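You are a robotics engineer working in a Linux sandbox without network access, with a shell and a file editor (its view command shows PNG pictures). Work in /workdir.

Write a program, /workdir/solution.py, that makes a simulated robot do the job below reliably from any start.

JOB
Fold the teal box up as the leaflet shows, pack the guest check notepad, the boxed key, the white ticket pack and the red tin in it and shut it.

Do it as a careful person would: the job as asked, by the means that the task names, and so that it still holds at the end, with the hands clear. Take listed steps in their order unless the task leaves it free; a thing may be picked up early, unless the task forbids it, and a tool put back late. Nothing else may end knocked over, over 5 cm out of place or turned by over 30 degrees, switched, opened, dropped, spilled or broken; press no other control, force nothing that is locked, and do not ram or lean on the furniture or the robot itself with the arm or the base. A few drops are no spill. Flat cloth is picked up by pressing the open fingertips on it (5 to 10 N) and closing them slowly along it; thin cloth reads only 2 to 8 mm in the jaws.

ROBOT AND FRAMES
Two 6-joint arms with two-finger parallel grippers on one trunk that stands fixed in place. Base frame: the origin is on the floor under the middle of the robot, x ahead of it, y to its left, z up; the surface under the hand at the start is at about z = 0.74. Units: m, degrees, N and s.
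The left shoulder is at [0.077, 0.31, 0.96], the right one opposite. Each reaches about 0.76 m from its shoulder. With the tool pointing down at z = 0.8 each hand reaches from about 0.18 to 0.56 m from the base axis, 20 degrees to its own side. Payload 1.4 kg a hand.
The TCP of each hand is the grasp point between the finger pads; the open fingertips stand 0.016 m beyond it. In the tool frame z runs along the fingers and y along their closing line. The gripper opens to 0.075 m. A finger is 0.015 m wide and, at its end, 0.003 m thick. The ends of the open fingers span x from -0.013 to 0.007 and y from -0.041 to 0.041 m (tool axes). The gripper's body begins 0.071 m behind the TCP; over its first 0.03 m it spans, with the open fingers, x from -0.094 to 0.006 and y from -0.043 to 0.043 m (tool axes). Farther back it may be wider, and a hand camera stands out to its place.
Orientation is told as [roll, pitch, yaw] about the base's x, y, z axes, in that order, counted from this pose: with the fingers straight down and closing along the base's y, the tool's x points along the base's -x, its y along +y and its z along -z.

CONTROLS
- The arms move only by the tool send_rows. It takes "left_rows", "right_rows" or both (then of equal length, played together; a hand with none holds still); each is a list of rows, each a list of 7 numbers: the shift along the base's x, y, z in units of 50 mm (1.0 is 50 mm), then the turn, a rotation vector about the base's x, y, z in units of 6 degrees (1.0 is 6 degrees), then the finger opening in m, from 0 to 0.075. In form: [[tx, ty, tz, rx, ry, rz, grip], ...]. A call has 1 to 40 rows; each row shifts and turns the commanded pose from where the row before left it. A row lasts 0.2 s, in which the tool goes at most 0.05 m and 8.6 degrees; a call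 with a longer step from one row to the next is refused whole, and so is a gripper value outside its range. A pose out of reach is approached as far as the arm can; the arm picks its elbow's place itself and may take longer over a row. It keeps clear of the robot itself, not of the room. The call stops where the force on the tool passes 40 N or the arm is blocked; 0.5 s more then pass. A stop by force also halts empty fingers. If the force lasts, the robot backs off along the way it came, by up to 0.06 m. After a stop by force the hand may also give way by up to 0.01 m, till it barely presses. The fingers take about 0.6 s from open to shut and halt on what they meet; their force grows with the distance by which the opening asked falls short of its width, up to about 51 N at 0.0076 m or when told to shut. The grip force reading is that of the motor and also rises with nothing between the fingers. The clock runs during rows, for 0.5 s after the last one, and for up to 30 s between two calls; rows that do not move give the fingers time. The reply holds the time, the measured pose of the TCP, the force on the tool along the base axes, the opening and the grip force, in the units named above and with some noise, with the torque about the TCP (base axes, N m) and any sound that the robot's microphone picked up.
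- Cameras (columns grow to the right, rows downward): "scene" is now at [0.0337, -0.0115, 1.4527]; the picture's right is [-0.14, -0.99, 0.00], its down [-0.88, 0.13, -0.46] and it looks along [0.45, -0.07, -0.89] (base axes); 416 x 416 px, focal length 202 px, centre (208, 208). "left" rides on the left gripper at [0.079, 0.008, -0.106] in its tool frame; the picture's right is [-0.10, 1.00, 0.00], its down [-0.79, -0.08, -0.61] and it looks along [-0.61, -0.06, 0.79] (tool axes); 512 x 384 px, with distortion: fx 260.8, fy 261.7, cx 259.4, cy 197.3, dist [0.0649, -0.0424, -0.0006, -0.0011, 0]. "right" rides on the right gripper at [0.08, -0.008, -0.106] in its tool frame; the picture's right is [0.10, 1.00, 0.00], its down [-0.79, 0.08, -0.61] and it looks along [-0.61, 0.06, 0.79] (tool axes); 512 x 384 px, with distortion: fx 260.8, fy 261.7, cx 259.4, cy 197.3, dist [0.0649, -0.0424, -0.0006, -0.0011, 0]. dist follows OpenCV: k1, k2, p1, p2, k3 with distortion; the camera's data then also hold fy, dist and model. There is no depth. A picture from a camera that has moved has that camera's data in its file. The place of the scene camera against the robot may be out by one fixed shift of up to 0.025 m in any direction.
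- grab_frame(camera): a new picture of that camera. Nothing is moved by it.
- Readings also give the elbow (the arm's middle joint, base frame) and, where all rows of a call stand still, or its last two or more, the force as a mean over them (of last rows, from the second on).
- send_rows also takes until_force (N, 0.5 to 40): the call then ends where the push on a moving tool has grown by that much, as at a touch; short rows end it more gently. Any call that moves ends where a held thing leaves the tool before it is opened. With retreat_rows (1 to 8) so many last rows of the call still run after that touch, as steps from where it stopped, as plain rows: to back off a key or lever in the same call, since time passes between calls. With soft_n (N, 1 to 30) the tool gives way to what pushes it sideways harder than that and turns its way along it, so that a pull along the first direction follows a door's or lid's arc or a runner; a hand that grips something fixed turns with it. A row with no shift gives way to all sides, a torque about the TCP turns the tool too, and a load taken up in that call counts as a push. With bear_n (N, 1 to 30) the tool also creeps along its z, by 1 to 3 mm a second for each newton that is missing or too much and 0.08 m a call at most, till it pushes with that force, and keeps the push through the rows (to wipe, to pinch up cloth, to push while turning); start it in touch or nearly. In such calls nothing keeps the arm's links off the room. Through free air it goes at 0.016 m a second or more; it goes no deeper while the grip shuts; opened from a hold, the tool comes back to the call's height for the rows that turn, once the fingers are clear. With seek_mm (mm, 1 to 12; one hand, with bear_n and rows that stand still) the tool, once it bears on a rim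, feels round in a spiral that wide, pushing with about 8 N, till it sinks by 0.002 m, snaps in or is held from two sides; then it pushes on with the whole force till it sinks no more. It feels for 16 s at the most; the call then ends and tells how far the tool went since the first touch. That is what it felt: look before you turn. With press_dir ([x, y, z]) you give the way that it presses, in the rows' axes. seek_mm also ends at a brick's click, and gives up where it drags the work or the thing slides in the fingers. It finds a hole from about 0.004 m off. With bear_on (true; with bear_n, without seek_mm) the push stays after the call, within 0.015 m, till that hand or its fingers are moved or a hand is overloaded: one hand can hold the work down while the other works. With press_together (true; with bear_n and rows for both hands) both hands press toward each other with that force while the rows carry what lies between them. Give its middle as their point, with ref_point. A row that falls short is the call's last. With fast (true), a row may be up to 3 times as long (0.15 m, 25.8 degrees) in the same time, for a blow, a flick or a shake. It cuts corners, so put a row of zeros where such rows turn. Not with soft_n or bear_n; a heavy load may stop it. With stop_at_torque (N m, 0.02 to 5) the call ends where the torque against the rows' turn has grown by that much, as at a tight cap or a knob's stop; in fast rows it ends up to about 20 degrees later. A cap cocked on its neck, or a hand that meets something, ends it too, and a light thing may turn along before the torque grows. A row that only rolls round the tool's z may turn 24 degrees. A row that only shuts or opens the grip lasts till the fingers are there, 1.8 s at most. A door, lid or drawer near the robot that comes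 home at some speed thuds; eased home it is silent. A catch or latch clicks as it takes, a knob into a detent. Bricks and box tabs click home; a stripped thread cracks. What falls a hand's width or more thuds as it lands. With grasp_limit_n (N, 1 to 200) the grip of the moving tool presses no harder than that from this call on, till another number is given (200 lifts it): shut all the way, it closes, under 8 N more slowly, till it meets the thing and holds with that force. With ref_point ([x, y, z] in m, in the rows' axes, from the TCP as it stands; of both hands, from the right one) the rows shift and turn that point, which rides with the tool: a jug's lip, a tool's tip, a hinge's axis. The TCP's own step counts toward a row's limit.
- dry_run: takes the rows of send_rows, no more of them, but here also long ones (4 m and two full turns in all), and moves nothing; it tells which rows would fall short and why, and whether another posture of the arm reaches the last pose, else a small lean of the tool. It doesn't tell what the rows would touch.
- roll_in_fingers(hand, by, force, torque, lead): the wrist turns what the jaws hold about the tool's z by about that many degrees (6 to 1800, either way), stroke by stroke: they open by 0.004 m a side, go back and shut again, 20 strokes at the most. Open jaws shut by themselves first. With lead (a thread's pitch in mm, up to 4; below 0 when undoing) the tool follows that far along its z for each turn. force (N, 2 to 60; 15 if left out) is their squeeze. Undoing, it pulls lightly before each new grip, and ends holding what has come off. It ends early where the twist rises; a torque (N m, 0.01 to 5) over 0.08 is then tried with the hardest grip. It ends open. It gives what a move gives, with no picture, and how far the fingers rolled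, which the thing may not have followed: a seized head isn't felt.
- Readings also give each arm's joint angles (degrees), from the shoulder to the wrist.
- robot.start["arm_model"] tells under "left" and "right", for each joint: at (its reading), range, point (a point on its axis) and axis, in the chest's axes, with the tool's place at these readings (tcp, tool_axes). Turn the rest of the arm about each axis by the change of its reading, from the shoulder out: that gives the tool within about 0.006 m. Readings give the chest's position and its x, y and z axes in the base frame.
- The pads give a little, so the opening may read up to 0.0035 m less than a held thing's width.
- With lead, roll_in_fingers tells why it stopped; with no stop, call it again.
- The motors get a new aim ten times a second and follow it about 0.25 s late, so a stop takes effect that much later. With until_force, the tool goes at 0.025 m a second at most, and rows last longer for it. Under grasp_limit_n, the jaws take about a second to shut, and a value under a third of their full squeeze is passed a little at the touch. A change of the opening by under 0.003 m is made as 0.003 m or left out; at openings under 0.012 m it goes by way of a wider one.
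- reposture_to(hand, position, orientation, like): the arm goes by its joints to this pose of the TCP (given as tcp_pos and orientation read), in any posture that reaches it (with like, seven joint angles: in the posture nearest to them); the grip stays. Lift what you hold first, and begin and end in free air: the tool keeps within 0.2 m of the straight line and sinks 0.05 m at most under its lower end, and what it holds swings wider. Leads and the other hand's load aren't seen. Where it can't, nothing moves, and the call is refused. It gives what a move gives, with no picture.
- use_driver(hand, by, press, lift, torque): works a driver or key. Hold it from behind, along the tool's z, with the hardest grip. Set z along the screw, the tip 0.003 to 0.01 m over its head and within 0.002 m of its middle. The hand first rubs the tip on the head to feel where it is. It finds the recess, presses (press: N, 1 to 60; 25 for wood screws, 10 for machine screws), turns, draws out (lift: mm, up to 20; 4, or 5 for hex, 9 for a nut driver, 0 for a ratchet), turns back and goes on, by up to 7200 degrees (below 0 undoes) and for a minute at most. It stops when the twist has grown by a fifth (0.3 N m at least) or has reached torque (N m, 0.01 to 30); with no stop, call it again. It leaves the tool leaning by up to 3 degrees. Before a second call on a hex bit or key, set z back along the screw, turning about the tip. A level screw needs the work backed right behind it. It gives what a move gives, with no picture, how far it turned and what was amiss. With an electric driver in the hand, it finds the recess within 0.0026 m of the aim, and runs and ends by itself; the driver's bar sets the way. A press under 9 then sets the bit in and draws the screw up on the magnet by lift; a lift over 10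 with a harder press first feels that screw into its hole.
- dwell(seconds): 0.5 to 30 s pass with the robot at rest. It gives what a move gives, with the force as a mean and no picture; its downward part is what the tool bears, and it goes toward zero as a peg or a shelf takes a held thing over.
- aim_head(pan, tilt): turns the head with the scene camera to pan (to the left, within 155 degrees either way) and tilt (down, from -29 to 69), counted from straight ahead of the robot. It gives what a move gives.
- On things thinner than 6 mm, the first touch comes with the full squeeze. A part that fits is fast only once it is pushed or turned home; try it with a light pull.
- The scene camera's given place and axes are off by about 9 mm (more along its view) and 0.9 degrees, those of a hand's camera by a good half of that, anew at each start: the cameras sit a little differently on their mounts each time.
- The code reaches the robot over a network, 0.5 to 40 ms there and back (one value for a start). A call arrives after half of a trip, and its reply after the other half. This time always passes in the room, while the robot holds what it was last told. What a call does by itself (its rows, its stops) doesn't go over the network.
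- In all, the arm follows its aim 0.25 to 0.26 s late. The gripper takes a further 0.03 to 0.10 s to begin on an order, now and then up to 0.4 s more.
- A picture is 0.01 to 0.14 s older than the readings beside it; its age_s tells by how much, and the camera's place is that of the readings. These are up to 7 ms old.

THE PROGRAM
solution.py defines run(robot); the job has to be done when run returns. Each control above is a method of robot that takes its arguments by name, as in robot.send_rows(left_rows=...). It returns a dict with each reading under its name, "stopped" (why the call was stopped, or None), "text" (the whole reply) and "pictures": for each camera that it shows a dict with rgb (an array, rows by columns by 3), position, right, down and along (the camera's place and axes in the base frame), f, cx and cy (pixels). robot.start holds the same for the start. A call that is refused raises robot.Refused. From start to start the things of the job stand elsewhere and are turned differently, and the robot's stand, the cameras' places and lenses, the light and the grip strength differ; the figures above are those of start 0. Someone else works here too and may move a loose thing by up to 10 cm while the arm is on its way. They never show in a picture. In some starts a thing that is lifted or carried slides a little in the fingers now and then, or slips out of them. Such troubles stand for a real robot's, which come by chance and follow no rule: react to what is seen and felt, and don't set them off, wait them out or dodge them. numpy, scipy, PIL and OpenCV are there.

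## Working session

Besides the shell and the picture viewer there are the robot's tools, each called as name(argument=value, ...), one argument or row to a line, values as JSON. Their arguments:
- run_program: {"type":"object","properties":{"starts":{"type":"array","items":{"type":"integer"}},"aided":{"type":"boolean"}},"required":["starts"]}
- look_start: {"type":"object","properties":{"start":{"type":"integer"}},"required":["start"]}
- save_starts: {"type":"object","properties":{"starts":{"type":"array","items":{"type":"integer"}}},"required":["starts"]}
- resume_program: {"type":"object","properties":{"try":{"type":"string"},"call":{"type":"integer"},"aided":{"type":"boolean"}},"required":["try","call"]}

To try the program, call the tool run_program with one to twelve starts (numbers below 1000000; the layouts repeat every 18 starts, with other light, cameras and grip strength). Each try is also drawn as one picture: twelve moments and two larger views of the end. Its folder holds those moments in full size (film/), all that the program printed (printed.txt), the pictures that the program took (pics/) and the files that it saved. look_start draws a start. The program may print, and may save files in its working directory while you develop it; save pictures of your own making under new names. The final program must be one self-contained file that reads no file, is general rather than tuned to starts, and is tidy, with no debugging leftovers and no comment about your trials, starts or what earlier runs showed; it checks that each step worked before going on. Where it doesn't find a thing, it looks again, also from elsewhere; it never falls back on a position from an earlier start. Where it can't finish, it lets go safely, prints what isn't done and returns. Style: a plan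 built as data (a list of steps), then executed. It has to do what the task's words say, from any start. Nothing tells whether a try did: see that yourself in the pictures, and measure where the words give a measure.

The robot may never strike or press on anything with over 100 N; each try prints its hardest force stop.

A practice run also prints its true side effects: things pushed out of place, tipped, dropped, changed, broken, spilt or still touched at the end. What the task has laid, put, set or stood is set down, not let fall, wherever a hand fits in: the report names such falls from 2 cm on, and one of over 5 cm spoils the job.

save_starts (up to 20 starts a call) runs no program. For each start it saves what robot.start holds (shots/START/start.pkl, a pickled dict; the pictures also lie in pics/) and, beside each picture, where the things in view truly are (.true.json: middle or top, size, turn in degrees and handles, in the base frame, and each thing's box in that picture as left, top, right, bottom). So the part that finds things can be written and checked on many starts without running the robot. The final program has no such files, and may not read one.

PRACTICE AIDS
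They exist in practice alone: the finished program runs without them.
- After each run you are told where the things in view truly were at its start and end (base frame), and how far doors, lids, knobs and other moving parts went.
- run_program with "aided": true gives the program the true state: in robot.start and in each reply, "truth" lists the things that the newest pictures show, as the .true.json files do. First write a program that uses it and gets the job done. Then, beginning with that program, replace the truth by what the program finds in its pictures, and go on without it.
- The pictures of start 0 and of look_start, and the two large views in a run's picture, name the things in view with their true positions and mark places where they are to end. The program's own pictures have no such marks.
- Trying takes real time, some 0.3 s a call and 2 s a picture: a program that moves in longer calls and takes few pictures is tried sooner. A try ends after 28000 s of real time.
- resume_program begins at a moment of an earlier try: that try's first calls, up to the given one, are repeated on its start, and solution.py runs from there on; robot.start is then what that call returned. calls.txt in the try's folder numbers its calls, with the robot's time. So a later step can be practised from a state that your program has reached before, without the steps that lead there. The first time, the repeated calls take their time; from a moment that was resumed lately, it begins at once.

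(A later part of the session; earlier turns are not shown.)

```bash
cd /workdir && ls -la . src old old/exp old/src5 tmp | head -150 && wc -l src/*.py && cat build.sh && cat src/ORDER
```

```text
.:
total 116
drwxr-xr-x 10 agent agent  4096 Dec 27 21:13 .
drwxr-xr-x 22 root  root   4096 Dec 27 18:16 ..
drwxr-xr-x  2 agent agent  4096 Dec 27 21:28 __pycache__
-rwxr-xr-x  1 agent agent   665 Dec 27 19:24 build.sh
drwxr-xr-x  4 agent agent  4096 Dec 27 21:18 old
drwxr-xr-x  2 agent agent  4096 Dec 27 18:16 pics
drwxr-xr-x 60 agent agent  4096 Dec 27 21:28 runs
drwxr-xr-x 20 agent agent  4096 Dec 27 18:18 shots
-rw-r--r--  1 agent agent 69131 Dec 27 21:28 solution.py
drwxr-xr-x  2 agent agent  4096 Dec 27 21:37 src
drwxr-xr-x  3 agent agent  4096 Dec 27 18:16 start0
drwxr-xr-x  2 agent agent  4096 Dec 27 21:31 tmp

old:
total 20
drwxr-xr-x  4 agent agent 4096 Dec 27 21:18 .
drwxr-xr-x 10 agent agent 4096 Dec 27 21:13 ..
-rwxr-xr-x  1 agent agent  403 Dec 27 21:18 build5.sh
drwxr-xr-x  2 agent agent 4096 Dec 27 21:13 exp
drwxr-xr-x  2 agent agent 4096 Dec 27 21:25 src5

old/exp:
total 108
drwxr-xr-x 2 agent agent 4096 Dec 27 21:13 .
drwxr-xr-x 4 agent agent 4096 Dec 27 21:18 ..
-rw-r--r-- 1 agent agent 4202 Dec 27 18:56 dev_old.py
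-rw-r--r-- 1 agent agent 1372 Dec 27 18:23 e1.py
-rw-r--r-- 1 agent agent 1540 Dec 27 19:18 e10.py
-rw-r--r-- 1 agent agent  596 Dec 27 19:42 e11.py
-rw-r--r-- 1 agent agent 3128 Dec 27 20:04 e12.py
-rw-r--r-- 1 agent agent 1377 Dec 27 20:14 e13.py
-rw-r--r-- 1 agent agent 1369 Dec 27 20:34 e14.py
-rw-r--r-- 1 agent agent 2148 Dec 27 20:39 e15.py
-rw-r--r-- 1 agent agent 1427 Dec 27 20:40 e16.py
-rw-r--r-- 1 agent agent 4560 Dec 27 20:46 e17.py
-rw-r--r-- 1 agent agent 2683 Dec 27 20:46 e18.py
-rw-r--r-- 1 agent agent 2067 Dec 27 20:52 e19.py
-rw-r--r-- 1 agent agent 1680 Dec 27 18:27 e2.py
-rw-r--r-- 1 agent agent  564 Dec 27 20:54 e20.py
-rw-r--r-- 1 agent agent 3843 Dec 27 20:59 e21.py
-rw-r--r-- 1 agent agent 1971 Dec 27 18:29 e3.py
-rw-r--r-- 1 agent agent 1678 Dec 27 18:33 e4.py
-rw-r--r-- 1 agent agent 2320 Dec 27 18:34 e5.py
-rw-r--r-- 1 agent agent 1816 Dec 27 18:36 e6.py
-rw-r--r-- 1 agent agent  393 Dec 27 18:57 e7.py
-rw-r--r-- 1 agent agent  969 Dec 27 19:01 e8.py
-rw-r--r-- 1 agent agent  484 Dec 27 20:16 e9.py
-rw-r--r-- 1 agent agent   44 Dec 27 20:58 t.py

old/src5:
total 188
drwxr-xr-x 2 agent agent  4096 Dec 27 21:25 .
drwxr-xr-x 4 agent agent  4096 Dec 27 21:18 ..
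-rw-r--r-- 1 agent agent    59 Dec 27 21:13 ORDER
-rw-r--r-- 1 agent agent  2949 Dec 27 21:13 body.py
-rw-r--r-- 1 agent agent  3646 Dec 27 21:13 box.py
-rw-r--r-- 1 agent agent  5417 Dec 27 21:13 calib.py
-rw-r--r-- 1 agent agent  2816 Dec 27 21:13 cam.py
-rw-r--r-- 1 agent agent  4905 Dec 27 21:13 dev.py
-rw-r--r-- 1 agent agent  4202 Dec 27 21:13 dev_old.py
-rw-r--r-- 1 agent agent  1372 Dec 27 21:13 e1.py
-rw-r--r-- 1 agent agent  1540 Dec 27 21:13 e10.py
-rw-r--r-- 1 agent agent   596 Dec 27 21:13 e11.py
-rw-r--r-- 1 agent agent  3128 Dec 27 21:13 e12.py
-rw-r--r-- 1 agent agent  1377 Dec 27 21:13 e13.py
-rw-r--r-- 1 agent agent  1369 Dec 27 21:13 e14.py
-rw-r--r-- 1 agent agent  2148 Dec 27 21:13 e15.py
-rw-r--r-- 1 agent agent  1427 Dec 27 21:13 e16.py
-rw-r--r-- 1 agent agent  4560 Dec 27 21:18 e17.py
-rw-r--r-- 1 agent agent  2683 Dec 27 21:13 e18.py
-rw-r--r-- 1 agent agent  2067 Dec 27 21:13 e19.py
-rw-r--r-- 1 agent agent  1680 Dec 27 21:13 e2.py
-rw-r--r-- 1 agent agent   564 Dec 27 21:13 e20.py
-rw-r--r-- 1 agent agent  3843 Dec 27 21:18 e21.py
-rw-r--r-- 1 agent agent  2722 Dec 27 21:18 e22.py
-rw-r--r-- 1 agent agent  2262 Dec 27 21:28 e23.py
-rw-r--r-- 1 agent agent  1971 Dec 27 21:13 e3.py
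-rw-r--r-- 1 agent agent  1678 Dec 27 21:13 e4.py
-rw-r--r-- 1 agent agent  2320 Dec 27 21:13 e5.py
-rw-r--r-- 1 agent agent  1816 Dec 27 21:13 e6.py
-rw-r--r-- 1 agent agent   393 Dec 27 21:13 e7.py
-rw-r--r-- 1 agent agent   969 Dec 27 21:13 e8.py
-rw-r--r-- 1 agent agent   484 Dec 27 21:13 e9.py
-rw-r--r-- 1 agent agent  7079 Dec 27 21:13 fit.py
-rw-r--r-- 1 agent agent 17247 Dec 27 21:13 job.py
-rw-r--r-- 1 agent agent  3427 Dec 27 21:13 kin.py
-rw-r--r-- 1 agent agent  5510 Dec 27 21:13 rig.py
-rw-r--r-- 1 agent agent    44 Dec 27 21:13 t.py

src:
total 100
drwxr-xr-x  2 agent agent  4096 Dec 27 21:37 .
drwxr-xr-x 10 agent agent  4096 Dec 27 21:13 ..
-rw-r--r--  1 agent agent   100 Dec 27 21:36 ORDER
-rw-r--r--  1 agent agent  3509 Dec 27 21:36 body.py
-rw-r--r--  1 agent agent  3646 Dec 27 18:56 box.py
-rw-r--r--  1 agent agent  6252 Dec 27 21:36 calib.py
-rw-r--r--  1 agent agent  2801 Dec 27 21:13 cam.py
-rw-r--r--  1 agent agent  4905 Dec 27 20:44 dev.py
-rw-r--r--  1 agent agent  7450 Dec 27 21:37 fit.py
-rw-r--r--  1 agent agent 17350 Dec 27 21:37 fold.py
-rw-r--r--  1 agent agent 10310 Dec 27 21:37 job.py
-rw-r--r--  1 agent agent  3801 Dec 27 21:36 kin.py
-rw-r--r--  1 agent agent  7460 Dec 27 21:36 rig.py
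-rw-r--r--  1 agent agent  6677 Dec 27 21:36 table.py

tmp:
total 36304
drwxr-xr-x  2 agent agent     4096 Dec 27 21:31 .
drwxr-xr-x 10 agent agent     4096 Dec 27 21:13 ..
-rw-r--r--  1 agent agent   282781 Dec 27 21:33 a.png
-rw-r--r--  1 agent agent     1080 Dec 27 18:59 c1.py
-rw-r--r--  1 agent agent     1434 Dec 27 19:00 c2.py
-rw-r--r--  1 agent agent      745 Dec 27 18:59 c3.py
-rw-r--r--  1 agent agent      800 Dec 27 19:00 c4.py
-rw-r--r--  1 agent agent     1014 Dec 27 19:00 c5.py
-rw-r--r--  1 agent agent      806 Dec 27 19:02 c6.py
-rw-r--r--  1 agent agent     1544 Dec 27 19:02 c7.py
-rw-r--r--  1 agent agent     1812 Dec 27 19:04 c8.py
-rw-r--r--  1 agent agent      923 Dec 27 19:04 c9.py
-rw-r--r--  1 agent agent 31316426 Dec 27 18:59 cal.pkl
-rw-r--r--  1 agent agent      625 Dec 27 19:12 d1.py
-rw-r--r--  1 agent agent      735 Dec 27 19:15 d2.py
-rw-r--r--  1 agent agent      883 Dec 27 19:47 d3.py
-rw-r--r--  1 agent agent     2417 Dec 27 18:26 errfit.py
-rw-r--r--  1 agent agent     1500 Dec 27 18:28 fing.py
-rw-r--r--  1 agent agent    13082 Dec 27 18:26 fit004.pkl
-rw-r--r--  1 agent agent     3654 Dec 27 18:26 flatfit.py
-rw-r--r--  1 agent agent     1239 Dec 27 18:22 kin0.py
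-rw-r--r--  1 agent agent     1261 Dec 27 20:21 lay.py
-rw-r--r--  1 agent agent     2411 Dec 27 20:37 lib.py
-rw-r--r--  1 agent agent  2683075 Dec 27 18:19 m0.png
-rw-r--r--  1 agent agent  2661252 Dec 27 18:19 m1.png
-rw-r--r--  1 agent agent      571 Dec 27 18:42 maps.py
-rw-r--r--  1 agent agent     1604 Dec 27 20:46 mock.py
-rw-r--r--  1 agent agent      650 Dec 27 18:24 mont.py
-rw-r--r--  1 agent agent      532 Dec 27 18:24 o1.py
-rw-r--r--  1 agent agent     3037 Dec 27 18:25 o2.py
-rw-r--r--  1 agent agent     1062 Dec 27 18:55 ov.py
-rw-r--r--  1 agent agent      472 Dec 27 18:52 reach.py
-rw-r--r--  1 agent agent    48953 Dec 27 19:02 s13.pkl
-rw-r--r--  1 agent agent      444 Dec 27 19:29 show.py
-rw-r--r--  1 agent agent      689 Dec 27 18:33 stiff.py
-rw-r--r--  1 agent agent      955 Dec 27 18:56 t1.py
-rw-r--r--  1 agent agent     1017 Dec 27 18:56 t2.py
-rw-r--r--  1 agent agent     1310 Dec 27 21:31 t_hand.py
-rw-r--r--  1 agent agent     1022 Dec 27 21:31 t_hand2.py
   72 src/body.py
   79 src/box.py
  123 src/calib.py
   62 src/cam.py
  124 src/dev.py
  138 src/fit.py
  386 src/fold.py
  213 src/job.py
  121 src/kin.py
  153 src/rig.py
  114 src/table.py
 1585 total
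#!/bin/bash
# build.sh EXPERIMENT [RUN CALL]
cd /workdir/src; cat $(cat ORDER) dev.py $1 > ../solution.py
python3 - "$2" "$3" >> ../solution.py <<'P'
import sys,pickle,glob,base64
if sys.argv[1]:
    n=int(sys.argv[2]);r=pickle.load(open(glob.glob(f'/workdir/runs/{sys.argv[1]}*/log.pkl')[0],'rb'))[n-1]
    if 'after' in r: a=r['after']
    else:
        s=dict(r['state']);a=dict(offsets=r['offsets'],mounts=r['mounts'],aim=r['aim'],grip=s.pop('grip'),true=s.pop('true'),job=dict(s,box=('BOX',*s['box'])))
    print('\n\nRESUME =',repr(base64.b64encode(pickle.dumps(dict(a,n=n))).decode()))
else: print('\n\nRESUME = None')
P
python3 -m py_compile ../solution.py
kin.py body.py cam.py box.py fit.py table.py rig.py calib.py job.py fold.py pack.py shut.py plan.py
```

```bash
cd /workdir && cat src/kin.py src/body.py src/cam.py
```

```text
import functools
import itertools
import re

import numpy as np
import cv2
from scipy import ndimage
from scipy.optimize import least_squares
from scipy.spatial import ConvexHull
from scipy.spatial.transform import Rotation as Rot

HANDS = ('left', 'right')
SIDE = {'left': 1.0, 'right': -1.0}
DOWN = np.diag([-1.0, 1.0, -1.0])
EX, EY, EZ = np.eye(3)
TABLE = 0.74


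def unit(v):
    v = np.asarray(v, float)
    return v / np.linalg.norm(v)


def rot(axis, deg):
    return Rot.from_rotvec(unit(axis) * np.radians(deg)).as_matrix()


def frame(R=None, p=(0, 0, 0)):
    T = np.eye(4)
    if R is not None:
        T[:3, :3] = R
    T[:3, 3] = p
    return T


def inv(T):
    return frame(T[:3, :3].T, -T[:3, :3].T @ T[:3, 3])


def apply(T, pts):
    return np.asarray(pts, float) @ T[:3, :3].T + T[:3, 3]


def apply_all(frames, pts):
    """Each of the points in each of the frames."""
    return pts @ np.swapaxes(frames[..., :3, :3], -1, -2) + frames[..., None, :3, 3]


def about(axis, point, deg):
    R = rot(axis, deg)
    return frame(R, np.asarray(point) - R @ point)


def shifted(T, d):
    return frame(T[:3, :3], T[:3, 3] + d)


def turn_between(A, B):
    return np.degrees(Rot.from_matrix(B[:3, :3] @ A[:3, :3].T).as_rotvec())


def blend(A, B, s):
    R = Rot.from_rotvec(np.radians(turn_between(A, B)) * s).as_matrix() @ A[:3, :3]
    return frame(R, A[:3, 3] + s * (B[:3, 3] - A[:3, 3]))


def axes(z, x):
    """Tool axes with the fingers along z and the camera side toward x."""
    z = unit(z)
    x = unit(np.asarray(x, float) - z * np.dot(x, z))
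    return np.column_stack([x, np.cross(z, x), z])


# Arm geometry with the joints, counted from the elbow-square posture, at zero.
UPPER, FORE, WRIST, TCP_FROM_WRIST = 0.264, np.array([0.245, 0.06]), 0.074, np.array([0.044, 0, 0.1663])
Q_ZERO = np.array([0, 0, 90, 90, 90, 0.0])
Q_RANGE = np.array([[-148, 173], [-88, 118], [22, 175], [-88, 88], [2, 178], [-118, 118.0]])


def joint_lines(hand):
    s = SIDE[hand]
    points = np.array([[.06, .3 * s, .92], [.08, .3 * s, .96], [.08, .3 * s, 1.224],
                       [.325, .3 * s, 1.284], [.325, .3 * s, 1.21], [.325, .3 * s, 1.21]])
    return points, np.array([-s * EZ, EY, EY, EY, s * EX, s * EZ])


def link_frames(hand, q):
    T, out = np.eye(4), []
    for p, a, d in zip(*joint_lines(hand), np.asarray(q) - Q_ZERO):
        T = T @ about(a, p, d)
        out.append(T)
    return out


def forward(hand, q):
    return link_frames(hand, q)[-1] @ frame(DOWN, [.281, .3 * SIDE[hand], 1.0437])


def inverse(hand, T):
    """Joint angles for tool poses, in degrees. Beyond its reach the elbow is given as more than straight."""
    s = SIDE[hand]
    x, y, z = np.moveaxis(T[..., :3, 3] - T[..., :3, :3] @ TCP_FROM_WRIST - [.06, .3 * s, .96], -1, 0)
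    pan = np.arctan2(y, x)
    M = np.moveaxis(T[..., :3, :3] @ DOWN, (-2, -1), (0, 1))
    ahead, across = np.cos(pan) * M[0] + np.sin(pan) * M[1], np.cos(pan) * M[1] - np.sin(pan) * M[0]
    pitch, roll, spin = np.arctan2(ahead[2], M[2, 2]), -np.arcsin(np.clip(across[2], -1, 1)), np.arctan2(across[0], across[1])
    r, z = np.hypot(x, y) - 0.02 + WRIST * np.sin(pitch), z + WRIST * np.cos(pitch)
    d, fore = np.hypot(r, z), np.hypot(*FORE)
    upper = np.arctan2(r, z) - np.arccos(np.clip((UPPER ** 2 + d * d - fore ** 2) / (2 * UPPER * d), -1, 1))
    bend = np.arccos(np.clip((d * d - UPPER ** 2 - fore ** 2) / (2 * UPPER * fore), -1, 1)) - np.arctan2(*FORE)
    bend = bend - 10 * np.maximum(d - UPPER - fore, 0)
    return np.degrees(np.stack([-s * pan, upper, bend, pitch - upper - bend, s * roll, s * spin], -1)) + Q_ZERO


def level(x, y, yaw):
    """A frame that lies on the table."""
    return frame(rot(EZ, yaw), [x, y, TABLE])


def yaw_of(T):
    return np.degrees(np.arctan2(T[1, 0], T[0, 0]))


OPEN, TIP = 0.075, 0.016
FINGER_PARTS = 8
STIFFNESS = np.array([80, 80, 80, 10, 10, 10.0])


def tip_pose(R, point, y=0.0):
    """The tool pose that has the end of the fingers, y off their middle, at a point."""
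    return frame(R, np.asarray(point) - R @ np.array([0, y, TIP]))


def loaded(hand, T, force, spot=(0, 0, TIP)):
    """The pose to ask for so that the soft arm, standing at T, presses there with a spot of its hand."""
    q, point = inverse(hand, T), apply(T, spot)
    torques = [np.dot(F[:3, :3] @ axis, np.cross(point - apply(F, hub), force))
               for F, hub, axis in zip(link_frames(hand, q), *joint_lines(hand))]
    give = np.degrees(torques / STIFFNESS)
    return forward(hand, q + give / max(1, abs(give).max() / 11)) @ inv(forward(hand, q)) @ T


def joint_room(hand, T, offsets=0.0):
    """By about how many degrees poses keep within the arm's limits and off the robot's own trunk."""
    q = inverse(hand, T) - offsets
    camera = apply_all(T, np.array([[.085, 0, -.115]]))[..., 0, :2] - [.06, .3 * SIDE[hand]]
    limits = np.minimum(q - Q_RANGE[:, 0], Q_RANGE[:, 1] - q).min(-1)
    return np.min([limits, 77 - q[..., 0], 300 * (np.linalg.norm(camera, axis=-1) - .115)], 0)


def block(xs, ys, zs):
    return np.array([[x, y, z] for x in xs for y in ys for z in zs])


def hand_parts(gap):
    """Corners of the convex parts of a hand, in its tool frame."""
    slices = [(.016, -.005, .003), (0, -.016, .0045), (-.025, -.041, .012), (-.05, -.062, .026), (-.069, -.062, .026)]
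    fingers = [np.vstack([block((x, .007), (s * gap / 2, s * (gap / 2 + thick)), (z,)) for z, x, thick in pair])
               for s in (-1, 1) for pair in zip(slices, slices[1:])]
    return fingers + [block((-.094, .007), (-.045, .045), (-.069, -.10)), block((-.08, -.008), (-.036, .036), (-.10, -.2)),
                      block((-.01, .075), (-.012, .012), (-.11, -.135)), block((.062, .102), (-.03, .03), (-.095, -.135))]


def arm_parts(hand, q, gap):
    """Corners of the convex parts of a whole arm, in the base frame."""
    links, (points, _) = link_frames(hand, q), joint_lines(hand)
    shoulder, elbow, wrist, _, hub = (apply(links[j], points[j]) for j in (1, 2, 3, 4, 5))
    motor = apply(links[3], points[4] + [.07, 0, 0])
    ball = np.vstack([np.eye(3), -np.eye(3), block((-.6, .6), (-.6, .6), (-.6, .6))])
    rods = [np.vstack([a + ball * r, b + ball * r])
            for a, b, r in ((shoulder, elbow, .055), (elbow, wrist, .06), (wrist, hub, .05), (hub, motor, .045))]
    return [apply(forward(hand, q), part) for part in hand_parts(gap)] + rods


HAND_OUTLINE = np.vstack([block((0,), (-.04, .04), (TIP,)), block((-.094, .007), (-.045, .045), (-.069,)),
                          block((.102,), (-.03, .03), (-.095, -.135)), block((-.08,), (-.036, .036), (-.2,))])


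@functools.lru_cache(None)
def hand_faces(gap):
    return [ConvexHull(part).equations for part in hand_parts(gap)]


def hand_clearance(T, gap, points):
    """About how far the hand keeps from a cloud of points."""
    P = apply(inv(T), points)
    P = P[np.linalg.norm(P - [0, 0, -.09], axis=1) < .17]
    return min((P @ E[:, :3].T + E[:, 3]).max(1).min() for E in hand_faces(round(gap, 3))) if len(P) else .03


def clear_of(points, poses, gap):
    """By how many millimetres the hand keeps off the points, and its body off the table, in all these poses."""
    return 1000 * min(min(hand_clearance(T, gap, points), apply(T, HAND_OUTLINE[2:])[:, 2].min() - TABLE - .012) for T in poses)


class View:
    """A picture with its lens, the place of its camera and the pixels that the arms leave free."""

    def __init__(self, pic):
        self.rgb = np.ascontiguousarray(pic['rgb'])
        self.f = np.array([pic['f'], pic.get('fy') or pic['f']], float)
        self.c = np.array([pic['cx'], pic['cy']], float) - 0.5
        self.dist = np.zeros(5) if pic.get('dist') is None else np.array(pic['dist'], float)
        R = np.column_stack([pic['right'], pic['down'], pic['along']])
        self.T = frame(Rot.from_matrix(R).as_matrix(), pic['position'])
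        self.free = np.zeros(self.rgb.shape[:2], np.uint8)
        self.free[2:-2, 2:-2] = 1
        self.smooth = cv2.GaussianBlur(self.rgb.astype(np.float32), (0, 0), 0.7)
        r, g, b = np.moveaxis(self.smooth, 2, 0)
        self.teal = (g + b - 2 * r) / (r + g + b + 20)
        self.light = np.log(g + 10)

    def pixels(self, P):
        """Pixels of points given in the camera's own axes."""
        z = np.maximum(P[..., 2], 1e-3)
        x, y = np.clip(P[..., 0] / z, -30, 30), np.clip(P[..., 1] / z, -30, 30)
        k1, k2, p1, p2, k3 = self.dist
        r2 = np.minimum(x * x + y * y, 2.0)
        g = 1 + r2 * (k1 + r2 * (k2 + r2 * k3))
        u = np.stack([x * g + 2 * p1 * x * y + p2 * (r2 + 2 * x * x), y * g + p1 * (r2 + 2 * y * y) + 2 * p2 * x * y], -1)
        return np.where(P[..., 2:] > 1e-3, u * self.f + self.c, -1e4)

    def project(self, pts):
        return self.pixels(apply(inv(self.T), pts))

    def rays(self, uv):
        K = np.array([[self.f[0], 0, self.c[0]], [0, self.f[1], self.c[1]], [0, 0, 1]])
        xy = cv2.undistortPoints(np.asarray(uv, float).reshape(-1, 1, 2), K, self.dist).reshape(-1, 2)
        return np.column_stack([xy, np.ones(len(xy))]) @ self.T[:3, :3].T

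    def on_plane(self, uv, z):
        d = self.rays(uv)
        return self.T[:3, 3] + d * ((z - self.T[2, 3]) / d[:, 2:])

    def hide(self, parts, margin):
        """Marks the pixels that convex bodies cover as not free."""
        for part in parts:
            P = apply(inv(self.T), part)
            near, far = P[P[:, 2] <= .02], P[P[:, 2] > .02]
            if len(far):
                cuts = [a + (b - a) * (.02 - a[2]) / (b[2] - a[2]) for a in near for b in far]
                hull = cv2.convexHull(self.pixels(np.vstack([far, *cuts])).astype(np.int32))
                cv2.fillConvexPoly(self.free, hull, 0)
                cv2.polylines(self.free, [hull], True, 0, 2 * margin)


def sample(image, uv):
    uv = uv.astype(np.float32)
    return cv2.remap(image, uv[..., 0], uv[..., 1], cv2.INTER_LINEAR)


def grid(T, xs, ys):
    """Points of a frame's plane: rows along its x, columns along its y."""
    X, Y = np.meshgrid(xs, ys, indexing='ij')
    return apply(T, np.stack([X, Y, 0 * X], -1))
```

```bash
cd /workdir && cat src/box.py src/fit.py src/table.py
```

```text
# The box, in its own frame: origin under the middle of the floor panel, y toward the lid, z up.
CARD = 0.002
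HX, HY, WALL = 0.101, 0.0745, 0.055
EAR_Y, EAR_END = 0.0722, 0.1313
LID_Y, LID_END, LID_X = 0.1297, 0.2716, 0.0973
TOP_Y, INNER_Y, INNER_END = -0.1296, -0.134, -0.1873
WING_X, FLAP_END = 0.1455, 0.3195


def _panels():
    """name: (parent, point on the crease, axis of the crease, outline as it lies flat)."""
    def strip(x0, y0, x1, y1):
        return [(-x0, y0), (x0, y0), (x1, y1), (-x1, y1)]
    P = {'floor': (None, (0, 0), EZ, strip(HX, -HY, HX, HY)),
         'front': ('floor', (0, -HY), -EX, strip(HX, -HY, HX, TOP_Y)),
         'top': ('front', (0, TOP_Y), -EX, strip(.099, TOP_Y, .099, INNER_Y)),
         'inner': ('top', (0, INNER_Y), -EX, strip(.0985, INNER_Y, .0955, INNER_END)),
         'back': ('floor', (0, HY), EX, strip(HX, HY, HX, LID_Y)),
         'lid': ('back', (0, LID_Y), EX, strip(LID_X, LID_Y, LID_X, LID_END)),
         'flap': ('lid', (0, LID_END), EX, strip(.094, LID_END, .081, FLAP_END))}
    wing = [(LID_X, .1335), (.1135, .1405), (.126, .1535), (.137, .170), (WING_X, .189), (WING_X, .2487), (LID_X, .2675)]
    ear = [(.1035, EAR_Y), (.1545, EAR_Y), (.1545, .113), (.144, EAR_END), (.1035, EAR_END)]
    for s, n in ((-1, '-'), (1, '+')):
        P['side' + n] = ('floor', (s * HX, 0), -s * EY, [(s * HX, -EAR_Y), (s * .156, -EAR_Y), (s * .156, EAR_Y), (s * HX, EAR_Y)])
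        P['wing' + n] = ('lid', (s * LID_X, 0), -s * EY, [(s * x, y) for x, y in wing])
        for t, e in ((-1, 'front ear'), (1, 'back ear')):
            P[e + n] = ('side' + n, (0, t * EAR_Y), t * EX, [(s * x, t * y) for x, y in ear])
    return {name: (parent, np.array([*point, CARD / 2]), axis, np.array(outline))
            for name, (parent, point, axis, outline) in P.items()}


PANELS = _panels()
NAMES = list(PANELS)


def carried_by(name):
    """The creases between a panel and the floor."""
    return [] if name == 'floor' else [name] + carried_by(PANELS[name][0])


def depth_inside(outline, xy):
    """How far points lie inside a convex outline; below zero outside it."""
    along = np.roll(outline, -1, 0) - outline
    inward = np.column_stack([-along[:, 1], along[:, 0]]) / np.linalg.norm(along, axis=1)[:, None]
    inward *= np.sign(np.dot(outline.mean(0) - outline[0], inward[0]))
    return (xy @ inward.T - (outline * inward).sum(1)).min(-1)


class Box:
    """Where the box lies and how far each of its creases is bent."""

    def __init__(self, T, angles=None):
        self.T = T
        self.angles = dict.fromkeys(NAMES[1:], 0.0) if angles is None else dict(angles)
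        self.frames = {'floor': T}
        for name, (parent, point, axis, _) in list(PANELS.items())[1:]:
            self.frames[name] = self.frames[parent] @ about(axis, point, self.angles[name])

    def bent(self, angles):
        return Box(self.T, {**self.angles, **angles})

    def at(self, T):
        return Box(T, self.angles)

    def corners(self, name):
        outline = PANELS[name][3]
        return apply(self.frames[name], np.column_stack([outline, np.full(len(outline), CARD / 2)]))

    def hides(self, eye, pts, slack=0.004):
        """Which points have card between them and the eye."""
        hidden = np.zeros(len(pts), bool)
        far = np.linalg.norm(pts - eye, axis=1)
        for name, F in self.frames.items():
            e, P = apply(inv(F), eye), apply(inv(F), pts)
            s = (CARD / 2 - e[2]) / (P[:, 2] - e[2] + 1e-12)
            hidden |= (s > 0) & ((1 - s) * far > slack) & (depth_inside(PANELS[name][3], e[:2] + s[:, None] * (P - e)[:, :2]) > 0)
        return hidden


def _rim():
    """Points along the outlines of the panels: panel, place, outward normal, and whether it is a crease."""
    rows = []
    for k, (name, (_, _, _, outline)) in enumerate(PANELS.items()):
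        for a, b in zip(outline, np.roll(outline, -1, 0)):
            count = int(np.linalg.norm(b - a) / .005)
            normal = unit([b[1] - a[1], a[0] - b[0]])
            normal *= np.sign(np.dot(a - outline.mean(0), normal))
            for p in a + np.outer((np.arange(count) + .5) / max(count, 1), b - a):
                beyond = [n for n in NAMES if depth_inside(PANELS[n][3], p + normal * .0005) > 0]
                if not beyond or beyond[0] == PANELS[name][0]:
                    rows.append((k, [*p, 0], [*normal, 0], bool(beyond)))
    return [np.array(column) for column in zip(*rows)]


RIM_PANEL, RIM_POINT, RIM_NORMAL, RIM_CREASE = _rim()
RIM_MOVED = np.array([[n in carried_by(name) for n in NAMES[1:]] for name in NAMES])[RIM_PANEL]


def rim_points(box, names=NAMES, above=-1.0):
    """Where the rims of these panels are, as far as they are higher over the table than that."""
    F = np.array([box.frames[n] for n in NAMES])[RIM_PANEL]
    P = np.einsum('nij,nj->ni', F[:, :3, :3], RIM_POINT) + F[:, :3, 3]
    return P[np.isin(RIM_PANEL, [NAMES.index(n) for n in names]) & (P[:, 2] > TABLE + above)]


def rim_in_view(view, box):
    """The rim points that the picture should show: number, place, pixel, outward direction in the picture."""
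    F = np.array([box.frames[n] for n in NAMES])[RIM_PANEL]
    eye, up = view.T[:3, 3], F[:, :3, 2]
    face = np.sign(((eye - F[:, :3, 3]) * up).sum(1))[:, None]
    P = np.einsum('nij,nj->ni', F[:, :3, :3], RIM_POINT) + F[:, :3, 3] + up * (1 + face) * CARD / 2
    N = np.einsum('nij,nj->ni', F[:, :3, :3], RIM_NORMAL)
    uv = view.project(P)
    level = np.array([0] + [abs(box.angles[n]) < 12 for n in NAMES[1:]], bool)[RIM_PANEL]
    k = np.flatnonzero((sample(view.free, uv[None])[0] > 0) & (~RIM_CREASE | (level & (face[:, 0] > 0))))
    k = k[~box.hides(eye, P[k])]
    P, N, up, face, uv = P[k], N[k], up[k], face[k], uv[k]
    along = view.project(P + .001 * np.cross(N, up)) - uv
    out = np.column_stack([-along[:, 1], along[:, 0]]) / (np.linalg.norm(along, axis=1)[:, None] + 1e-9)
    cut_shows = ((eye - P) * N).sum(1)[:, None] > 0
    out *= np.sign(((view.project(P + .001 * (N - .5 * cut_shows * face * up)) - uv) * out).sum(1))[:, None]
    return k, P, uv, out


def profiles(image, uv, out, steps):
    """The picture along short lines across an edge, averaged a little along it."""
    S = uv[:, None] + out[:, None] * steps[:, None]
    along = np.column_stack([-out[:, 1], out[:, 0]])[:, None]
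    return np.mean([sample(image, S + k * along).astype(np.float32) for k in (-1.2, 0, 1.2)], 0)


def peaks(response, steps, reach):
    """For each line the offset of its best peak near the middle, and the peak's height."""
    inner = response[:, 1:-1]
    is_peak = (inner >= response[:, :-2]) & (inner >= response[:, 2:]) & (abs(steps[1:-1]) <= reach)
    j = (np.minimum(inner, 4) * is_peak * np.exp(-(steps[1:-1] / reach) ** 2)).argmax(1) + 1
    n = np.arange(len(j))
    a, b, c = response[n, j - 1], response[n, j], response[n, j + 1]
    return steps[j] + .5 * np.clip(.5 * (a - c) / (a - 2 * b + c - 1e-9), -.5, .5), b * is_peak[n, j - 1]


def rim_offsets(view, k, uv, out, reach):
    """By how many pixels the picture's edges lie outside the model's, and which were found."""
    steps = np.arange(-reach - 4, reach + 4.1, .5)
    teal, light, free = (profiles(image, uv, out, steps) for image in (view.teal, view.light, view.free))
    cut = -ndimage.gaussian_filter1d(teal, 2, order=1) / .012 * (ndimage.maximum_filter1d(teal, 11) > .22)
    crease = ndimage.gaussian_filter1d(light, 2.5, order=2) / .0012 * (ndimage.minimum_filter1d(teal, 13) > .15)
    response = np.where(RIM_CREASE[k, None], crease * (reach <= 5), cut) * (ndimage.minimum_filter1d(free, 7) > .9)
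    offset, height = peaks(response, steps, reach)
    return offset, height > 1


def twist(x):
    return frame(Rot.from_rotvec(x[3:6]).as_matrix(), x[:3])


def untwist(T):
    return np.r_[T[:3, 3], Rot.from_matrix(T[:3, :3]).as_rotvec()]


def rim_slopes(view, box, k, P, uv, out):
    """How the rim points move across their edges with the box's pose and with each crease."""
    G = np.stack([((view.project(P + 1e-4 * e) - uv) * out).sum(1) / 1e-4 for e in np.eye(3)], 1)
    R = box.T[:3, :3]
    bends = [(np.cross(box.frames[n][:3, :3] @ PANELS[n][2], P - apply(box.frames[n], PANELS[n][1])) * G).sum(1) for n in NAMES[1:]]
    return np.hstack([G @ R, np.cross(P - box.T[:3, 3], G) @ R, np.column_stack(bends) * RIM_MOVED[k]])


def fit_box(views, start, pose_sigma, angle_sigma, reaches):
    """Draws the model onto the edges in the pictures. Gives it, the share of its rim that was met, and the information."""
    sigma = np.r_[pose_sigma[:3], np.radians(pose_sigma[3:]), np.radians([angle_sigma.get(n, .01) for n in NAMES[1:]])]
    x, box, share, info = np.zeros(len(sigma)), start, 0.0, np.zeros((len(sigma),) * 2)
    for reach in reaches:
        slopes, offsets, expected = [], [], 0
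        for view in views:
            k, P, uv, out = rim_in_view(view, box)
            if len(k) > 3:
                offset, found = rim_offsets(view, k, uv, out, reach)
                slopes.append(rim_slopes(view, box, k, P, uv, out)[found])
                offsets.append(offset[found])
                expected += np.sum(~RIM_CREASE[k] | found)
        if not slopes:
            return start, 0.0, 0 * info
        J, r, step = np.vstack(slopes), np.concatenate(offsets), 0 * x
        for scale in np.maximum(reach * np.array([.5, .3, .2, .15]), .5):
            weight = 1 / (scale ** 2 + (r - J @ step) ** 2) ** 2 * scale ** 2 / 4
            info = J.T @ (J * weight[:, None])
            step = np.linalg.solve(info + np.diag(sigma ** -2), J.T @ (weight * r) - x / sigma ** 2)
        x += step
        box = Box(start.T @ twist(x), {n: start.angles[n] + d for n, d in zip(NAMES[1:], np.degrees(x[6:]))})
        share = np.sum(abs(r - J @ step) < 1.2) / max(expected, 40)
    return box, share, info


def place_by_outline(view, box, turns, span, cell=0.004):
    """Lays the box's outline over the teal patch in the picture, as both fall on the table."""
    n, m = int((span + .42) / cell), int(.42 / cell)
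    middle, eye = np.array([*box.T[:2, 3], TABLE + CARD]), view.T[:3, 3]
    steps = np.arange(-n, n + 1) * cell
    uv = view.project(grid(frame(None, middle), steps, steps))
    votes = np.clip((sample(view.teal, uv) - .2) * 10, -1, 1) * sample(view.free, uv)
    best = (-np.inf, box)
    for turn in turns:
        turned = box.at(about(EZ, middle, turn) @ box.T)
        shape = np.zeros((2 * m + 1,) * 2, np.uint8)
        for name in NAMES:
            P = turned.corners(name) - eye
            P = eye + P * (middle[2] - eye[2]) / np.minimum(P[:, 2:], -.02) - middle
            cv2.fillConvexPoly(shape, np.round((P[:, 1::-1] / cell + m) * 8).astype(np.int32), 1, shift=3)
        match = cv2.matchTemplate(votes.astype(np.float32), shape.astype(np.float32), cv2.TM_CCORR)
        i, j = np.unravel_index(match.argmax(), match.shape)
        score = match[i, j] * cell ** 2
        if score > best[0]:
            best = (score, box.at(shifted(turned.T, np.array([i + m - n, j + m - n, 0]) * cell)))
    return best[1], best[0]


THICK = .016
NOTEPAD, KEY, TICKETS, TIN = 'guest check notepad', 'boxed key', 'white ticket pack', 'red tin'
SIZES = {NOTEPAD: (.108, .054), KEY: (.146, .038), TICKETS: (.064, .032), TIN: (.04, .04)}

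# Colours as (brightness, red, blue) against the table's mat, on a log scale: the least and the most of each.
LOOKS = {NOTEPAD: [((-.5, -.24, .16), (.7, -.07, .32)), ((.3, -.2, .1), (.7, -.03, .3))],
         KEY: [((-1.2, .08, -.12), (-.25, .2, .05)), ((-1.0, .1, -.4), (-.1, .22, -.1))],
         TICKETS: [((.05, .05, .01), (.7, .17, .11)), ((-.2, .12, .01), (.4, .28, .1))],
         TIN: [((-.9, .33, -.7), (.1, .95, .02))],
         'mat': [((-1.1, -.03, -.03), (.25, .025, .03))],
         'card': [((-1.5, -1.3, -.1), (.5, -.35, .2))],
         'wood': [((0, .14, -.4), (.6, .26, -.1))],
         'grey': [((-.3, -.03, .09), (.5, .04, .16)), ((-2.5, -.05, -.05), (-1.2, .05, .15))]}


def tones(rgb, mat):
    c = np.log((rgb + 8) / (mat + 8))
    return np.stack([c.mean(-1), c[..., 0] - c[..., 1], c[..., 2] - c[..., 1]], -1)


def unlike(tone, kind):
    """How far colours lie outside those of a kind of thing."""
    return np.min([np.linalg.norm((tone - np.clip(tone, *ends)) / (.15, .035, .04), axis=-1) for ends in LOOKS[kind]], 0)


def mat_colour(views, box):
    """The commonest colour round the far part of the flat box."""
    P = grid(box.T, np.arange(-.22, .22, .008), np.arange(-.25, .38, .008)).reshape(-1, 3)
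    depth = np.max([depth_inside(PANELS[n][3], apply(inv(box.T), P)[:, :2]) for n in NAMES], 0)
    P = P[None, (depth < -.015) & (depth > -.06) & (P[:, 0] > box.T[0, 3] - .04)]
    colours = np.vstack([sample(v.smooth, uv)[(sample(v.free, uv) > 0) & (sample(v.teal, uv) < .15)] for v in views for uv in [v.project(P)]])
    tone = tones(colours, 0) / (.3, .04, .04)
    alike = np.linalg.norm(tone[::10, None] - tone, axis=2) < 1
    return np.median(colours[alike[alike.sum(1).argmax()]], 0)


def footprint(name, T, margin=0.0):
    length, width = np.array(SIZES[name]) / 2 + margin
    return apply(T, [(-length, -width, 0), (length, -width, 0), (length, width, 0), (-length, width, 0)])


def find_thing(view, mat, name, middle, span, cell, allowed=None):
    """The place, at the height of the middle and within a span of it, that looks most like a thing, and how much so."""
    length, width = SIZES[name]
    reach = int((np.hypot(length, width) / 2 + .016) / cell)
    steps = np.arange(-int(span / cell) - reach, int(span / cell) + reach + 1) * cell
    P = grid(frame(None, middle + THICK * EZ), steps, steps)
    uv = view.project(P)
    blur = .003 / cell * (view.camera in HANDS)
    tone, free = tones(ndimage.gaussian_filter(sample(view.smooth, uv), (blur, blur, 0)), mat), sample(view.free, uv)
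    far = {kind: unlike(tone, kind) for kind in LOOKS}
    votes = np.clip(np.min([far[kind] for kind in LOOKS if kind != name], 0) - 1.5 * far[name], -1, 1) * free
    ground = np.clip(2 - np.minimum(far['mat'], far['card']), 0, 1) * free - np.maximum(votes, 0)
    P = P[reach:-reach, reach:-reach] - THICK * EZ
    barred = 0 if allowed is None else 9 * ~allowed(P)
    near = np.arange(-reach, reach + 1) * cell
    best = (-np.inf, None)
    for yaw in (0,) if name == TIN else range(0, 180, 3):
        x, y, _ = np.moveaxis(abs(grid(frame(rot(EZ, -yaw)), near, near)), -1, 0)
        outside = np.hypot(x, y) - width / 2 if name == TIN else np.maximum(x - length / 2, y - width / 2)
        face, ring = np.clip(.5 - outside / cell, 0, 1), (outside > .004) & (outside < .014)
        match = sum(cv2.matchTemplate(image.astype(np.float32), (mask / mask.sum()).astype(np.float32), cv2.TM_CCORR)
                    for image, mask in ((votes, face), (ground * .7, ring))) - barred
        i, j = np.unravel_index(match.argmax(), match.shape)
        if match[i, j] > best[0]:
            best = (match[i, j], frame(rot(EZ, yaw), P[i, j]))
    return best[::-1]


class Table:
    """The table top as one picture from above shows it: its edges, and what stands on it and has to be kept clear of."""
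    CELL, CORNER, SHAPE = .005, np.array([0, -.95, TABLE]), (200, 310)

    def __init__(self, view, mat, box):
        self.cells = grid(frame(None, self.CORNER), *(np.arange(n) * self.CELL for n in self.SHAPE))
        uv = view.project(self.cells)
        tone = tones(sample(view.smooth, uv), mat)
        even = np.linalg.norm([ndimage.gaussian_gradient_magnitude(tone[..., k], .7) / most for k, most in enumerate((.05, .025, .025))], axis=0) < 1
        labels, _ = ndimage.label(ndimage.binary_opening(even & (unlike(tone, 'mat') < 1) & (sample(view.free, uv) > 0), np.ones((3, 3))))
        self.blank = self.distance([box.corners(n) for n in NAMES])
        self.bare = np.isin(labels, labels[(self.blank < .03) & (labels > 0)])
        self.front = np.percentile(self.cells[self.bare, 0], .3) - .015
        self.left = np.percentile(self.cells[self.bare, 1], 99.7) + .015
        self.mark_obstacles({})

    def distance(self, outlines):
        mask = np.ones(self.SHAPE, np.uint8)
        for outline in outlines:
            cv2.fillConvexPoly(mask, np.round((outline - self.CORNER)[:, 1::-1] / self.CELL).astype(np.int32), 0)
        return ndimage.distance_transform_edt(mask) * self.CELL

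    def read(self, field, points):
        i, j = np.moveaxis(np.clip((points - self.CORNER)[..., :2] / self.CELL + .5, 0, np.subtract(self.SHAPE, 1)).astype(int), -1, 0)
        return field[i, j]

    def inset(self, points):
        """How far points lie inside the near and the left edge."""
        return np.minimum(points[..., 0] - self.front, self.left - points[..., 1])

    def mark_obstacles(self, things):
        """All that is neither mat nor part of the job is in the way: low at the front of the table, tall at its back."""
        ours = (self.blank < .015) | (self.distance([footprint(name, T) for name, T in things.items()]) < .025 if things else False)
        taken = ndimage.binary_opening(~ndimage.binary_dilation(self.bare) & ~ours & (self.inset(self.cells) > .025), np.ones((5, 5)))
        tall = taken & (self.cells[..., 0] > self.front + .33)
        self.clutter = ndimage.binary_opening(taken, np.ones((18, 18)))
        self.low, self.tall = ((ndimage.distance_transform_edt(~mask) - 1) * self.CELL for mask in (taken, tall))

    def clearance(self, points):
        """How far points keep from the obstacles. The tall ones lean back a little."""
        height = points[..., 2] - TABLE
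        return np.minimum(np.maximum(self.read(self.low, points), height - .05),
                          np.maximum(self.read(self.tall, points - .15 * height[..., None] * EX), height - .28))
```

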